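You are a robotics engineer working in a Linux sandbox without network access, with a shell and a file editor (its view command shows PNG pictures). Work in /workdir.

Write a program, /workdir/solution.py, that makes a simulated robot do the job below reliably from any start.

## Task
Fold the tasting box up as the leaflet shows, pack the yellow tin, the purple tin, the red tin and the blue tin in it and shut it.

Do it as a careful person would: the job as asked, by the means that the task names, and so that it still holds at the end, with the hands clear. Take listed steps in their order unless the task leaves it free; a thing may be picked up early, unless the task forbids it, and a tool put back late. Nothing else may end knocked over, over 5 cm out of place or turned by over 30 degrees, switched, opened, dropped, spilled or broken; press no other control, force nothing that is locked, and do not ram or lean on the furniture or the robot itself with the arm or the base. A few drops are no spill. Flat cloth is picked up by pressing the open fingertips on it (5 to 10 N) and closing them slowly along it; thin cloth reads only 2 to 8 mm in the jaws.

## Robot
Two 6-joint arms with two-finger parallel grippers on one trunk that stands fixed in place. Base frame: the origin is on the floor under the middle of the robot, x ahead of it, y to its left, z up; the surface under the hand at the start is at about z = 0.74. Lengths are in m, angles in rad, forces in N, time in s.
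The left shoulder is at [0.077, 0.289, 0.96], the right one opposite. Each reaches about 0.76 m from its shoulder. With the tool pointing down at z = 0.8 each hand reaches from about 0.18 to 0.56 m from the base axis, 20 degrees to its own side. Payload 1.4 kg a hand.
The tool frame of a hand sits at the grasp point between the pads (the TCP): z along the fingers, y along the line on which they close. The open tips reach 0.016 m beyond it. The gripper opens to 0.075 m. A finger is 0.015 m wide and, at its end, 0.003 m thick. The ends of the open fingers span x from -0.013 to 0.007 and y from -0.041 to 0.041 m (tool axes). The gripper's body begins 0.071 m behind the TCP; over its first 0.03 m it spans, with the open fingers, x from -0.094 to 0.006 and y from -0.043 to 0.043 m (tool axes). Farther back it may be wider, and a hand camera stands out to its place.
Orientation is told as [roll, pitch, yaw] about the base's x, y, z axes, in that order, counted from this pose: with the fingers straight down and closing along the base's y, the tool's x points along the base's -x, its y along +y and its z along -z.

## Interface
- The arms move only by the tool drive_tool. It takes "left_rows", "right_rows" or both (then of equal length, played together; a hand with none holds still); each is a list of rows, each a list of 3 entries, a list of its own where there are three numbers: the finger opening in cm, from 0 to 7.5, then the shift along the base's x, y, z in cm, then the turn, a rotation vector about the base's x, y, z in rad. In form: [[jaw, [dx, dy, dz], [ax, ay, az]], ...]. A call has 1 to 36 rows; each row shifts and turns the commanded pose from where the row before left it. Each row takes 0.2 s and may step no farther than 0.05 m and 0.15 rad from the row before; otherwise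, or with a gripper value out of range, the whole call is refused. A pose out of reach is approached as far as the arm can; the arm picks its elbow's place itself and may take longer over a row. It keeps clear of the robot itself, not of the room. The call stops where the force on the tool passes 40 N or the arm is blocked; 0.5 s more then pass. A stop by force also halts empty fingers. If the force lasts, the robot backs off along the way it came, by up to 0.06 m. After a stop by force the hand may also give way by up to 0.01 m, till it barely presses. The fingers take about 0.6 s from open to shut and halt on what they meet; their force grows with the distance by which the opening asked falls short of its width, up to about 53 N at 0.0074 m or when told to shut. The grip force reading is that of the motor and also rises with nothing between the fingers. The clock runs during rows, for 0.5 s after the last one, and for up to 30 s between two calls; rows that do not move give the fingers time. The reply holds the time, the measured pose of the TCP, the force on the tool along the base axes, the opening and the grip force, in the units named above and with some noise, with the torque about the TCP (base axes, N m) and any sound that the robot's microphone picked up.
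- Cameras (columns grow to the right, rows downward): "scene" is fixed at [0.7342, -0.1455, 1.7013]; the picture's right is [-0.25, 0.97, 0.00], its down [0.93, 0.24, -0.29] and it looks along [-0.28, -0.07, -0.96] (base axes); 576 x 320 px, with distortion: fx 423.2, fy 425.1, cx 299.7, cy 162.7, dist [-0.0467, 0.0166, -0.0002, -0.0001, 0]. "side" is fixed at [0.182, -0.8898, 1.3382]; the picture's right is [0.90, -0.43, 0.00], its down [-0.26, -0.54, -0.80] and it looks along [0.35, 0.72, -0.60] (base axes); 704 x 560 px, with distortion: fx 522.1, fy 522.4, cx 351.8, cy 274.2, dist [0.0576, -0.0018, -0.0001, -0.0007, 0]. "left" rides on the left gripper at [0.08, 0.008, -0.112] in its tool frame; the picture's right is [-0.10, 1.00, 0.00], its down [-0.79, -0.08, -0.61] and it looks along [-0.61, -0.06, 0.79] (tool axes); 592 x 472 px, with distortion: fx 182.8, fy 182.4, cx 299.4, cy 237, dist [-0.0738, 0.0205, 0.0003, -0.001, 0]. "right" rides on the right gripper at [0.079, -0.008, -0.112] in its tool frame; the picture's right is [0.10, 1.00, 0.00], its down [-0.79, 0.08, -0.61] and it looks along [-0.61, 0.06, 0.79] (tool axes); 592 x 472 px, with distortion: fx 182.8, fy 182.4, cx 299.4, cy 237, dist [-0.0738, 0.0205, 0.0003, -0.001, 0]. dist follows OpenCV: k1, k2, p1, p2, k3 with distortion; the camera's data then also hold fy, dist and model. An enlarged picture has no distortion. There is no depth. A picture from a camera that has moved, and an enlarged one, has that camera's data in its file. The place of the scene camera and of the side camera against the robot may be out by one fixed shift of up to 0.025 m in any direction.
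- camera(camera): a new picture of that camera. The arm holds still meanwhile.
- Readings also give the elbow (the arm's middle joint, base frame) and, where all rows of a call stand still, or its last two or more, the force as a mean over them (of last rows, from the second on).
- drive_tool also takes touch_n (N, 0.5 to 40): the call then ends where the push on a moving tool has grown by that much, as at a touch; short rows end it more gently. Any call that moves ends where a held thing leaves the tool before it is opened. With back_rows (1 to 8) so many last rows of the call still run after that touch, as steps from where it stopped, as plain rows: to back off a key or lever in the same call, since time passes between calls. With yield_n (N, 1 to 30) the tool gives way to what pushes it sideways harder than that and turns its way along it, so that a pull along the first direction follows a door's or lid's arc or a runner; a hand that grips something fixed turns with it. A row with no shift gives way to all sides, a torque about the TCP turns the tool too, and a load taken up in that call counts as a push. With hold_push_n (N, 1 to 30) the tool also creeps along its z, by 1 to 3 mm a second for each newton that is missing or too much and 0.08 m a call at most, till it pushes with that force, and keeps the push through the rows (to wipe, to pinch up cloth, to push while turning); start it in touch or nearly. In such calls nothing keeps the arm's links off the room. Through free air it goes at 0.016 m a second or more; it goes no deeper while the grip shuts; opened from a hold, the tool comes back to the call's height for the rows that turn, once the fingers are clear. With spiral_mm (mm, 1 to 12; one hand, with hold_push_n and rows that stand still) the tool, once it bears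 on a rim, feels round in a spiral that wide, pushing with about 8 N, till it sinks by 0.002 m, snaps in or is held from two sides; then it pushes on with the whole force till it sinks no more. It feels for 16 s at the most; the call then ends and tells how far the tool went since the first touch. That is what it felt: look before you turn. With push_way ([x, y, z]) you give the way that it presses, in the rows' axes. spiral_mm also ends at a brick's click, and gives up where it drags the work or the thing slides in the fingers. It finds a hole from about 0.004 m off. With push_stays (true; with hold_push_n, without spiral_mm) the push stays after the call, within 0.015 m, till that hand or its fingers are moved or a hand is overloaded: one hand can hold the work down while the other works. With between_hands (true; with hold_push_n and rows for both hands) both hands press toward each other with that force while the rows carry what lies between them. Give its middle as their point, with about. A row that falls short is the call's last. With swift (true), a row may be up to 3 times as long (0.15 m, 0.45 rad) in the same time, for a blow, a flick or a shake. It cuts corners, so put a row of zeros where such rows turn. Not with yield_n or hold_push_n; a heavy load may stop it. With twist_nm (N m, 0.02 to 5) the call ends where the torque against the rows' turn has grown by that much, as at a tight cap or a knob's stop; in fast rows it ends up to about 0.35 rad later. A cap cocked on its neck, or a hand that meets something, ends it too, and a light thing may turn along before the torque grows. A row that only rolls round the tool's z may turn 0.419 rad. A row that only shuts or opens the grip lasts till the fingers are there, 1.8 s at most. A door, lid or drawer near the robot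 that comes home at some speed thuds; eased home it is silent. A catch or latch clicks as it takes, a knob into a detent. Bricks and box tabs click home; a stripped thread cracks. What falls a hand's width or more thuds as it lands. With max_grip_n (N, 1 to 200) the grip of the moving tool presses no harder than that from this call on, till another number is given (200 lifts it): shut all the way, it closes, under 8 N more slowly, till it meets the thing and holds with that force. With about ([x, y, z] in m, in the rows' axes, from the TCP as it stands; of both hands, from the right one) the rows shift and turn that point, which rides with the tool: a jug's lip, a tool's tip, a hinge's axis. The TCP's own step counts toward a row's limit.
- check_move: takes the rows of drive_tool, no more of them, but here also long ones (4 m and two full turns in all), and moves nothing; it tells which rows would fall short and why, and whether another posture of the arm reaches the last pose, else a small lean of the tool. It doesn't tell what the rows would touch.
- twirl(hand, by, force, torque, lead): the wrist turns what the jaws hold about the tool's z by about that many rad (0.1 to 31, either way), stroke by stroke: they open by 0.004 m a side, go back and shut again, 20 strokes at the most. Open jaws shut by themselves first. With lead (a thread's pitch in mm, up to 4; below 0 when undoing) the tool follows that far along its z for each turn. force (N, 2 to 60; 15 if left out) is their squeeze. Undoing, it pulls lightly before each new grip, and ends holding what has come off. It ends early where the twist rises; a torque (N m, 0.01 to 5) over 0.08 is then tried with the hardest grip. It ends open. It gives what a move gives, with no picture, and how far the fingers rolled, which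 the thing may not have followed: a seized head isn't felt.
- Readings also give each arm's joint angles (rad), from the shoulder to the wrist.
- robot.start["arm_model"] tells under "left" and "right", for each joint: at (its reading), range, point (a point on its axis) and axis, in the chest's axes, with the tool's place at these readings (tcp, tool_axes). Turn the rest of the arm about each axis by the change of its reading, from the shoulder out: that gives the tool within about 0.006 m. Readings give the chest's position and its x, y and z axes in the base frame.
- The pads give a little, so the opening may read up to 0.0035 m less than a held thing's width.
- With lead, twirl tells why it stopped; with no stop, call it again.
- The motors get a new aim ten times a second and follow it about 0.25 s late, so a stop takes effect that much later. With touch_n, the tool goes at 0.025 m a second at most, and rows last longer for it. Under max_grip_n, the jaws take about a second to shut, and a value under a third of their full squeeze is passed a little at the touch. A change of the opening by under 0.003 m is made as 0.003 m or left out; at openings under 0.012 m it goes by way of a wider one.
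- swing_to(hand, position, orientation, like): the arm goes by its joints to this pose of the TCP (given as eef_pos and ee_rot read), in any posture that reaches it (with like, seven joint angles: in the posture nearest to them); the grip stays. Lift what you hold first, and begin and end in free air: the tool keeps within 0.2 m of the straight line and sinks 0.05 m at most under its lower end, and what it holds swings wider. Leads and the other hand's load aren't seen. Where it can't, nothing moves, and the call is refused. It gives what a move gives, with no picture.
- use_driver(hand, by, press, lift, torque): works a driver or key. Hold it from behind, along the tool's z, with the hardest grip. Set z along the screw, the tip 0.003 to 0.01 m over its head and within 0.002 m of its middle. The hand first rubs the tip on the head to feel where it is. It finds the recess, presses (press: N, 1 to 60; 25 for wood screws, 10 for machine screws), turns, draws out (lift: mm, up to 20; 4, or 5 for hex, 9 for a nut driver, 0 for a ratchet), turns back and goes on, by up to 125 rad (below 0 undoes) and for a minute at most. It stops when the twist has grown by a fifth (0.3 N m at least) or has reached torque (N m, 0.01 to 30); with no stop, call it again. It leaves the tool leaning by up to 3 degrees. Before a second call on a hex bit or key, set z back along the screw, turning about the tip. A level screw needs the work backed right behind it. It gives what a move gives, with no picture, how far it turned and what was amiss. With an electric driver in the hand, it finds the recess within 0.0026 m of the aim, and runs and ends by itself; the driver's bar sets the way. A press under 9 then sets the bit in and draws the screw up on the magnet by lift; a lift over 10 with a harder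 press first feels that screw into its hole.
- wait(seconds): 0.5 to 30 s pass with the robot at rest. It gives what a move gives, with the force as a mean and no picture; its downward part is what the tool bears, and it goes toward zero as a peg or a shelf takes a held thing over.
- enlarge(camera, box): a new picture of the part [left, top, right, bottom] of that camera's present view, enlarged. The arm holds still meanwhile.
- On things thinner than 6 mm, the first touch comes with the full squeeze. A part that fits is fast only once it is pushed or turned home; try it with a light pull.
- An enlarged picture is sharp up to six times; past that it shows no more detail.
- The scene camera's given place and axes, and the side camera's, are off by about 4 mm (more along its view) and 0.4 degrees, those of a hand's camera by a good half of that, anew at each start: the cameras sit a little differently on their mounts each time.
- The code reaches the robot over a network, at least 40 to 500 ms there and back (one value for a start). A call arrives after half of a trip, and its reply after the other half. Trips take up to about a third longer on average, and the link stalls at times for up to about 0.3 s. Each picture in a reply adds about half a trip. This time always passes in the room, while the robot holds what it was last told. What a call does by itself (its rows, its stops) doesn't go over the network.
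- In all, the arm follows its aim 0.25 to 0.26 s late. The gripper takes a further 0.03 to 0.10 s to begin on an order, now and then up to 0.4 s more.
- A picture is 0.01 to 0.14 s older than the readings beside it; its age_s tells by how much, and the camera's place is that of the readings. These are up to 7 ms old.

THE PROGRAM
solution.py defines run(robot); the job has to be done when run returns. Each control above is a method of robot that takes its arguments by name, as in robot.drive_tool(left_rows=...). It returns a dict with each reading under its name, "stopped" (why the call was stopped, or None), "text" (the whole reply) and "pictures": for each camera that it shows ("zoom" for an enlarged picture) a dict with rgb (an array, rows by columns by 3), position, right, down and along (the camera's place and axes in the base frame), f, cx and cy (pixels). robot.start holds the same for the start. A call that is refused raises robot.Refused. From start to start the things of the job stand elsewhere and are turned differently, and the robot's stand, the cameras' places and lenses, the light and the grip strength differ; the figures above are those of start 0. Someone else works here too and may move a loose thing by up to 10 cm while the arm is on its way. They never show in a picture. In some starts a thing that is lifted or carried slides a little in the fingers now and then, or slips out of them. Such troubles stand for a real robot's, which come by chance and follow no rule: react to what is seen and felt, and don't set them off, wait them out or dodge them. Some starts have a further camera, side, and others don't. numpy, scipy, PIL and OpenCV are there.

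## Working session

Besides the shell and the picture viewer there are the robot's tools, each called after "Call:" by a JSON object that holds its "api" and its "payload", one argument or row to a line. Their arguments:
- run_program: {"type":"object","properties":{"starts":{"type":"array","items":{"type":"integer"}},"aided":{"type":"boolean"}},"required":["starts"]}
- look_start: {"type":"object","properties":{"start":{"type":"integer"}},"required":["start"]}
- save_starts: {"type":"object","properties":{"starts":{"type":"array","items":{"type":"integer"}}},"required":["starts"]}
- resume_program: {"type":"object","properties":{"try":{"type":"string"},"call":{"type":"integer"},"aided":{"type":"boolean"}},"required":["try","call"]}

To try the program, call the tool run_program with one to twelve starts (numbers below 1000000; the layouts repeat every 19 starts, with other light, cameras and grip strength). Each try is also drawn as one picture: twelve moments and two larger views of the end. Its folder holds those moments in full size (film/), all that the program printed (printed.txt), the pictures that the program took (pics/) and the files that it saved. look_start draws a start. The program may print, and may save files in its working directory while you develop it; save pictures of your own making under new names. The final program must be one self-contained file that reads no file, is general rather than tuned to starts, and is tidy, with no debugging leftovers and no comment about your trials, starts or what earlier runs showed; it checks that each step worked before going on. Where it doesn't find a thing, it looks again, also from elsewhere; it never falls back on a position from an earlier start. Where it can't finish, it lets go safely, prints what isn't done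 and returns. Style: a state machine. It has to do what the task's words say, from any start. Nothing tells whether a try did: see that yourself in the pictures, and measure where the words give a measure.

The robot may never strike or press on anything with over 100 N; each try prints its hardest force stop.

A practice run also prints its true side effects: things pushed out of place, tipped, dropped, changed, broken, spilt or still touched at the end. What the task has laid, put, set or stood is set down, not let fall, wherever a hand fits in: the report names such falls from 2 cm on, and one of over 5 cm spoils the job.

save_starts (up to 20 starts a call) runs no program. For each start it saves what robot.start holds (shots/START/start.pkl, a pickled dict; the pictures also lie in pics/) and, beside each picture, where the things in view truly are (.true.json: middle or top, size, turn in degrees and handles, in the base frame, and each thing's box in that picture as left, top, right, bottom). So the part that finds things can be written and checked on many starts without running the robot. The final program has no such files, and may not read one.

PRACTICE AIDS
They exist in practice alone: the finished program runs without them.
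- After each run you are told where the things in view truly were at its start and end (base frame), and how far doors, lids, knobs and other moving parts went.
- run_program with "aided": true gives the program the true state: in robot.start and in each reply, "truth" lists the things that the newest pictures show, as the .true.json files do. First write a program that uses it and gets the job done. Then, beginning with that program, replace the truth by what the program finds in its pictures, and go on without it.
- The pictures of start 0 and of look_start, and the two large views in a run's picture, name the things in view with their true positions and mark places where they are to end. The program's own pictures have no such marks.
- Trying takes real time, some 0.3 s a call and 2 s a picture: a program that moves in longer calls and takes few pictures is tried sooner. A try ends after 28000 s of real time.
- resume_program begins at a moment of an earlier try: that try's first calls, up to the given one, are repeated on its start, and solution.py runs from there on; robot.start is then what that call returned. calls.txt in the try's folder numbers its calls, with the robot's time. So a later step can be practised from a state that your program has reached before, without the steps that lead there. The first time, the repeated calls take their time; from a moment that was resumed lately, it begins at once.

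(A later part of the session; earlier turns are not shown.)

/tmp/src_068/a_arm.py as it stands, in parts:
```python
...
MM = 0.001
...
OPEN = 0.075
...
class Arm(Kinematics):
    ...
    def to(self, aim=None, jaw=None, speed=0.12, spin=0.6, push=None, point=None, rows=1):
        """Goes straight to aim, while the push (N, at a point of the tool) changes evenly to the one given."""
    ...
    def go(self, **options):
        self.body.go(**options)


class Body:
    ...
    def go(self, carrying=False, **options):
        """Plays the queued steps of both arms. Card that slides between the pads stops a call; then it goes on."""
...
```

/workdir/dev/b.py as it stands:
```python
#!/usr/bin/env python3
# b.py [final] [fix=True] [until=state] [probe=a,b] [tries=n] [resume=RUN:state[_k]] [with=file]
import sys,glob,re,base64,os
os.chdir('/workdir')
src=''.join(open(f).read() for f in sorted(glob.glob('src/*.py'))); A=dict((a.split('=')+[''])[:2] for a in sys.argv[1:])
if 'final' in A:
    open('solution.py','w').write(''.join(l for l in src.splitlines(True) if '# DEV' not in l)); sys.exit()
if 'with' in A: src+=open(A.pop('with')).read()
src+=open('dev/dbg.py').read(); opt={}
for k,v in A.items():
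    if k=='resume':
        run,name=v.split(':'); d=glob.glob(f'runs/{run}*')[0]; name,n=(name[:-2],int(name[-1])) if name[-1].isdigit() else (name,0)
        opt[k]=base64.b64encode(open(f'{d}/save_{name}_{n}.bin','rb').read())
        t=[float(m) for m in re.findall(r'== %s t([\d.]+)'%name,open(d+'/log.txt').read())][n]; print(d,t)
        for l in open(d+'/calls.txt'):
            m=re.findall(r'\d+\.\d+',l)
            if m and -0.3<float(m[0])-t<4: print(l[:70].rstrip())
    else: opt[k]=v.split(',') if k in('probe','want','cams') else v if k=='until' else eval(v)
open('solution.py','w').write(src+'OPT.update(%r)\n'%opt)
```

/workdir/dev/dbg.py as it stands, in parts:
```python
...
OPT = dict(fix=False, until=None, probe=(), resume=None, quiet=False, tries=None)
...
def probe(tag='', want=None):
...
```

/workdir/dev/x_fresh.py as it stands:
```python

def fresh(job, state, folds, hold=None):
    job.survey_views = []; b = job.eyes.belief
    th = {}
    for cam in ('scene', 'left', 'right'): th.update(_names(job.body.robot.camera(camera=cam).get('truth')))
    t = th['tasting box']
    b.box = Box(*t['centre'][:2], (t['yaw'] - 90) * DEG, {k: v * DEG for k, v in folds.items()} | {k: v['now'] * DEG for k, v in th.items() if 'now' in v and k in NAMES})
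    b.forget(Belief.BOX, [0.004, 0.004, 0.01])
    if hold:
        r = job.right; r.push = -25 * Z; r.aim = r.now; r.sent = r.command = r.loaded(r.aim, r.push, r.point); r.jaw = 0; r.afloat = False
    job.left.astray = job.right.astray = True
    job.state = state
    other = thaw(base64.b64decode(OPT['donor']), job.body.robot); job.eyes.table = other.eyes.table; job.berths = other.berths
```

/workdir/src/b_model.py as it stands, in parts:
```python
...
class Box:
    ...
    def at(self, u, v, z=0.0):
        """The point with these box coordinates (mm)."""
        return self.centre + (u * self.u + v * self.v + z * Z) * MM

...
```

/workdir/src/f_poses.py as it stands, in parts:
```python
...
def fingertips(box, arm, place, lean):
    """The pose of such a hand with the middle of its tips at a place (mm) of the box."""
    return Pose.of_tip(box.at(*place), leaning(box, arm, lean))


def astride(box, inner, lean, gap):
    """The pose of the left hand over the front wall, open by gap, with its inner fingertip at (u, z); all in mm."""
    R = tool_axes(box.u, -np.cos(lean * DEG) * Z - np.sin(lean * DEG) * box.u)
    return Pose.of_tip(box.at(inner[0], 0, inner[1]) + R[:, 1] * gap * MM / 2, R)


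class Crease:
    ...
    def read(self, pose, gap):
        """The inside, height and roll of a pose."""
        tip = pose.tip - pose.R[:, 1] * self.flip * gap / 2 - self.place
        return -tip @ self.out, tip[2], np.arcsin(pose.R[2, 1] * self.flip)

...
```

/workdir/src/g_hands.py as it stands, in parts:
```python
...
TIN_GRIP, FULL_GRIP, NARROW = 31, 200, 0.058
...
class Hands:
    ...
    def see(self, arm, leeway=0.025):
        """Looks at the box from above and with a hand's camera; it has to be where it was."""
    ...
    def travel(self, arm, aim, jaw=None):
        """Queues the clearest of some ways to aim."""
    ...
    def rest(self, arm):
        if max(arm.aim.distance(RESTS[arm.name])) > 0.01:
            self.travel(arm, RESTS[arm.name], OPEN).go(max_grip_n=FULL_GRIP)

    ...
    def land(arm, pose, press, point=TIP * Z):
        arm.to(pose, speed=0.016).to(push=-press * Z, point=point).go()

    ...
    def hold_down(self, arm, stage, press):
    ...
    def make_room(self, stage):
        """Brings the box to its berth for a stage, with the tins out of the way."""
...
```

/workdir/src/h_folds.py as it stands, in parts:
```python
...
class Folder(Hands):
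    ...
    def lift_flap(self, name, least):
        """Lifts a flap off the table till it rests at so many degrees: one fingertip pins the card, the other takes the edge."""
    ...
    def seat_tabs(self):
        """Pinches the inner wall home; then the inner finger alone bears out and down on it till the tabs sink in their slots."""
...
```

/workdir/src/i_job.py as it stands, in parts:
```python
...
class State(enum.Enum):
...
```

```bash
cd /workdir && awk '/== front_wall/{n++} n==1' runs/086_start110/log.txt | cut -c1-130 | head -36; awk '/== front_wall/{n++} n>1' runs/086_start110/log.txt | grep -A1 "roll_front L.*P 0,0,-6" | cut -c1-130
```

```text
== front_wall t565.6 cpu 11
  tins8 p -; y -; r 0.430 0.220 err 7 3 z0.756 tilt 0; b 0.543 0.185 err 5 -1 z0.756 tilt 0;
 575 seek_tins L g75.1/0 at 368,91,166 P 0,0,0 F 1,2,-1 off -0,3,2
  tins9 p -; y -;
  tins10 p 0.310 0.173 err 6 -1 z0.756 tilt 0; y 0.262 0.248 err 7 -1 z0.756 tilt 0;
 579 hold_down R g0.0/44 at -38,25,95 P 0,0,0 F -1,2,0 off -8,10,2
 580 hold_down R g0.0/44 at -37,23,13 P 0,0,0 F 1,-0,1 off -7,8,1
 583 land<hold_down R g0.0/43 at -38,29,5 P 0,0,-25 F -1,-2,31 off -8,14,2
 585 roll_front L g0.0/44 at 192,-2,61 P 0,0,0 F -0,-3,-1 off 2,-2,1 R g0.0/44 at -38,28,5 P 0,0,-25 F 2,-1,26 off -5,6,2
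      true  rs=88.1 wt=35.3 iw=70.3 fw=52.0 ls=86.6 tab u 65.65 z 67.25 [0.352, -0.125] tilt 0
  look11 zl q0.98 0.361 -0.125 86 err 9 0 -0 fw=55~2/52 wt=43~5/35 iw=65~5/70
 590 roll_front L g0.0/44 at 198,-1,14 P 0,0,0 F 0,-3,-1 off -2,-1,2
      true  rs=88.1 wt=35.3 fw=52.0 ls=86.6 iw=70.3 tab u 65.65 z 67.25 [0.352, -0.125] tilt 0
 592 land<roll_front L g0.0/44 at 201,-1,1 P 0,0,-2 F 1,-2,3 off 3,-1,-0
      true  rs=88.1 wt=35.3 fw=52.0 ls=86.6 iw=70.3 tab u 65.65 z 67.25 [0.352, -0.125] tilt 0
   * t600 stopped in row 33 (left hand): the held thing left the tool; the commanded pose is now the measured one
     stop l cmd-read [-1.014 -3.568 -7.773] [ 0.026  0.    -0.002] F [-0.5 -0.2  0.3] gap 0.0472 1.6
 603 roll_front L g42.5/54 at 68,1,22 P 0,0,-6 F 0,1,6 off -2,1,-1
      true  iw=122.5 fw=81.2 wt=2.6 rs=89.8 ls=89.7 tab u 44.36 z 35.36 [0.352, -0.124] tilt 0
== seat_tabs t602.8
 605 seat_tabs L g42.1/54 at 68,1,21 P 0,0,-3 F -1,-0,4 off -4,1,3
 607 seat_tabs L g42.1/53 at 68,1,21 P 0,0,0 F 1,3,1 off -4,1,5
 608 seat_tabs L g42.1/53 at 68,1,21 P 0,0,2 F -1,-0,-0 off -6,1,6
 611 seat_tabs L g42.7/15 at 68,-0,21 P 0,0,0 F -5,-4,4 off -9,-0,6
 613 seat_tabs L g42.3/21 at 68,0,21 P 0,0,0 F -2,-1,2 off -9,0,6
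 615 seat_tabs L g41.9/19 at 68,1,20 P 0,0,-5 F 3,5,7 off -6,1,8
 618 seat_tabs L g41.4/25 at 68,-0,20 P 0,0,0 F -3,-3,2 off -9,-0,5
 620 seat_tabs L g41.0/26 at 67,0,19 P 0,0,-5 F -1,-0,5 off -6,0,7
 622 seat_tabs L g40.3/31 at 67,-0,19 P 0,0,0 F -3,-1,1 off -10,-0,4
 625 seat_tabs L g39.4/30 at 67,0,17 P 0,0,-5 F 1,3,4 off -7,0,5
 627 seat_tabs L g36.7/42 at 67,0,14 P 0,0,0 F -4,-3,1 off -10,0,-1
   * t630 stopped in row 4 (left hand): the held thing left the tool; the commanded pose is now the measured one
     stop l cmd-read [ 1.541 10.676  5.599] [ 0.042 -0.003 -0.002] F [-0.6  0.   0. ] gap 0.0227 1.4
 631 seat_tabs L g22.3/1 at 75,-0,10 P 0,0,0 F -1,1,-2 off -9,-0,-5
 633 seat_tabs L g21.6/0 at 83,3,60 P 0,0,0 F 2,1,-1 off 4,3,-10
 636 lift_off<front_wall R g0.0/44 at -43,22,71 P 0,0,0 F 0,-0,-0 off -3,-0,-11
 682 roll_front L g44.5/48 at 70,3,21 P 0,0,-6 F 1,2,6 off 0,3,-2
      true  iw=115.5 fw=76.6 wt=6.7 rs=90.1 ls=90.6 tab u 45.81 z 40.72 [0.352, -0.129] tilt 0
--
 756 roll_front L g44.1/46 at 70,2,21 P 0,0,-6 F 1,2,6 off -0,2,-2
      true  iw=117.4 fw=78.0 wt=5.6 rs=90.6 ls=90.6 tab u 45.25 z 39.16 [0.345, -0.136] tilt 0
--
 849 roll_front L g44.5/48 at 69,2,22 P 0,0,-6 F 0,1,6 off -1,2,-1
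      true  iw=116.7 fw=77.4 wt=6.0 rs=90.7 ls=90.8 tab u 45.51 z 39.79 [0.343, -0.125] tilt 0
```

```bash
cd /workdir && python3 - <<'E'
import base64
s=open('dev/x_fresh.py').read()
s+='''
def experiment(job):
    OPT['donor'] = %r
    self = job; left = self.left; W = ['fw', 'wt', 'iw', 'rs', 'ls']
    if not OPT['resume']:
        fresh(job, State.FRONT_WALL, {'left side': 86, 'right side': 86, 'left front ear': 85, 'right front ear': 85, 'left back ear': 85, 'right back ear': 85}, True)
        job.right.astray = False
        for place in ((130, 0, 118), (150, 60, 90)):
            job.travel(left, fingertips(job.box, left, place, 25), OPEN).go(max_grip_n=FULL_GRIP); job.see(left)
    else:
        job.make_room('front wall'); job.rest(job.left); job.lift_flap('inner wall', 8); job.hold_down(job.right, 'front wall', 25)
    self.travel(left, astride(self.box, (190, 60), 38, 0), 0).go(max_grip_n=FULL_GRIP)
    self.see(left)
    box, self.body.clicks = self.box, 0
    box = box.place(*box.at(OPT.get('du', 0), 0)[:2], box.yaw); dz = OPT.get('dz', 0)
    left.to(astride(box, (200, 12), 36, 0), speed=0.08).go()
    self.land(left, astride(box, (198, 1), 36, 0), 2)
    left.to(astride(box, (180, 2), 36, 0), push=-Z - 2 * box.u, speed=0.04); n0 = len(_LOG)
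    path = [((166, 14), 40, 0, 3.5, 0.5), ((150, 36), 48, 0, 3.5, 0.6), ((128, 62), 55, 25, 3.3, 0.5), ((101, 80), 55, 50, 2.8, -0.8),
            ((66, 87), 55, 50, 2, -0.5), ((43, 68), 42, 56, 3, -3)] + (OPT.get('path') or [((39, 53), 24, 52, 3, -5), ((42, 38), 8, 47, 2, -6), ((52, 23), 0, 36, 0, -6)])
    for k, (inner, lean, gap, inward, upward) in enumerate(path):
        left.to(astride(box, (inner[0], inner[1] + dz * (k > 3)), lean, gap), jaw=gap * MM, push=upward * Z - inward * box.u, speed=0.04, spin=0.35)
        if k >= 6: left.go(); probe(str(inner), W)
    if OPT.get('seat'):
        OPT['probe'] = ['seat_tabs']; OPT['want'] = W; print('home', job.seat_tabs(), job.body.clicks)
    L = [l for l in _LOG[n0:] if 'true' in l or ' L g' in l]
    for a, b in list(zip(L[::2], L[1::2]))[:OPT.get('show', 9)]: print(a.split(' L ')[1].split(' R ')[0].split(' off')[0], '|', ' '.join(sorted(re.findall(r'\\w+=\\S+', b))))
    print(L[-1][:70])
''' % base64.b64encode(open('runs/073_start53/save_front_wall_0.bin','rb').read())
open('dev/x_roll.py','w').write(s)
E
python3 dev/b.py with=dev/x_roll.py cams=scene,left dz=-3
```

```text
(no output)
```

Call:
{"api": "resume_program", "payload": {
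  "try": "076_start110",
  "call": 228,
  "aided": true
}}

```text
start 110: the program ran to its end; ended at 525 s after 22 calls; force stops 0; side effects: tasting box is still touched; tasting box inner is still touched; picture: runs/087_start110/film.png
truly, at the start (base frame, m): tasting box middle [0.317, -0.237, 0.741], turned 170.0 degrees; tin middle [0.324, 0.054, 0.756], turned -176.0 degrees; tasting box inside top [0.317, -0.239, 0.743], turned 170.0 degrees; tin middle [0.405, 0.106, 0.756], turned -78.0 degrees; tin middle [0.423, 0.217, 0.756], turned 167.0 degrees; tin middle [0.442, -0.003, 0.756], turned 29.0 degrees; tasting box front wall middle [0.335, -0.132, 0.741], turned to -0.0 degrees (shut 90.0, open 0.0); tasting box left side middle [0.422, -0.255, 0.741], turned to -0.0 degrees (shut 90.0, open 0.0); tasting box right side middle [0.212, -0.22, 0.741], turned to -0.0 degrees (shut 90.0, open 0.0); tasting box wall top middle [0.34, -0.104, 0.741], turned to -0.0 degrees (shut 90.0, open 0.0); tasting box back wall middle [0.299, -0.343, 0.741], turned to -0.0 degrees (shut 90.0, open 0.0); tasting box left front ear middle [0.44, -0.149, 0.741], turned to -0.0 degrees (shut 90.0, open 0.0); tasting box right front ear middle [0.23, -0.114, 0.741], turned to -0.0 degrees (shut 90.0, open 0.0); tasting box inner wall middle [0.344, -0.076, 0.741], turned to 0.0 degrees (shut 90.0, open 0.0); tasting box left back ear middle [0.405, -0.36, 0.741], turned to 0.0 degrees (shut 90.0, open 0.0); tasting box right back ear middle [0.195, -0.324, 0.741], turned to 0.0 degrees (shut 90.0, open 0.0)
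truly, at the end (base frame, m): tasting box middle [0.352, -0.123, 0.741], turned 176.0 degrees; tin middle [0.255, 0.249, 0.756], turned -178.0 degrees; tasting box inside top [0.352, -0.125, 0.743], turned 176.0 degrees; tin middle [0.304, 0.174, 0.756], turned -76.0 degrees; tin middle [0.423, 0.217, 0.756], turned 167.0 degrees; tin middle [0.538, 0.186, 0.756], turned 55.0 degrees; tasting box inner wall middle [0.357, -0.061, 0.775], turned to 79.9 degrees (shut 90.0, open 0.0); tasting box front wall middle [0.359, -0.041, 0.767], turned to 87.6 degrees (shut 90.0, open 0.0); tasting box wall top middle [0.358, -0.043, 0.793], turned to 65.4 degrees (shut 90.0, open 0.0); tasting box left front ear middle [0.412, -0.049, 0.768], turned to 89.3 degrees (shut 90.0, open 0.0); tasting box right front ear middle [0.305, -0.041, 0.768], turned to 89.3 degrees (shut 90.0, open 0.0); tasting box right back ear middle [0.291, -0.2, 0.768], turned to 84.0 degrees (shut 90.0, open 0.0); tasting box back wall middle [0.344, -0.229, 0.741], turned to 0.0 degrees (shut 90.0, open 0.0); tasting box right side middle [0.27, -0.117, 0.767], turned to 87.1 degrees (shut 90.0, open 0.0); tasting box left back ear middle [0.401, -0.208, 0.768], turned to 83.9 degrees (shut 90.0, open 0.0); tasting box left side middle [0.435, -0.129, 0.767], turned to 87.1 degrees (shut 90.0, open 0.0)
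truly, parts that move: tasting box front wall turns from 90 (shut) to 0 (open) degrees: -0 at the start, -0 to 90.7 on the way, 87.6 at the end; tasting box left side turns from 90 (shut) to 0 (open) degrees: -0 at the start, -0 to 146.7 on the way, 87.1 at the end; tasting box right side turns from 90 (shut) to 0 (open) degrees: -0 at the start, -0 to 159 on the way, 87.1 at the end; tasting box wall top turns from 90 (shut) to 0 (open) degrees: -0 at the start, -0.4 to 65.4 on the way, 65.4 at the end; tasting box back wall turns from 90 (shut) to 0 (open) degrees: -0 at the start, -0 to -0 on the way, 0 at the end; tasting box left front ear turns from 90 (shut) to 0 (open) degrees: -0 at the start, -24 to 141.6 on the way, 89.3 at the end; tasting box right front ear turns from 90 (shut) to 0 (open) degrees: -0 at the start, -72.1 to 146.1 on the way, 89.3 at the end; tasting box inner wall turns from 90 (shut) to 0 (open) degrees: 0 at the start, -0.1 to 79.9 on the way, 79.9 at the end
g51.8/0 at 57,1,40 P -3,-0,-5 F 3,2,3 | fw=90.7 iw=46.7 ls=85.0 rs=85.3 wt=52.6
g46.8/1 at 57,-0,32 P -2,-0,-6 F 3,3,3 | fw=90.7 iw=59.9 ls=85.8 rs=85.8 wt=59.8
g37.1/1 at 65,-0,12 P 0,0,-6 F -1,2,1 | fw=87.6 iw=79.9 ls=87.1 rs=87.1 wt=65.4
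      true (52, 23) iw=79.9 fw=87.6 wt=65.4 rs=87.1 ls=87.1 tab u 46.7
END FRONT_WALL t524 real 34 cpu 2 looks 7
```

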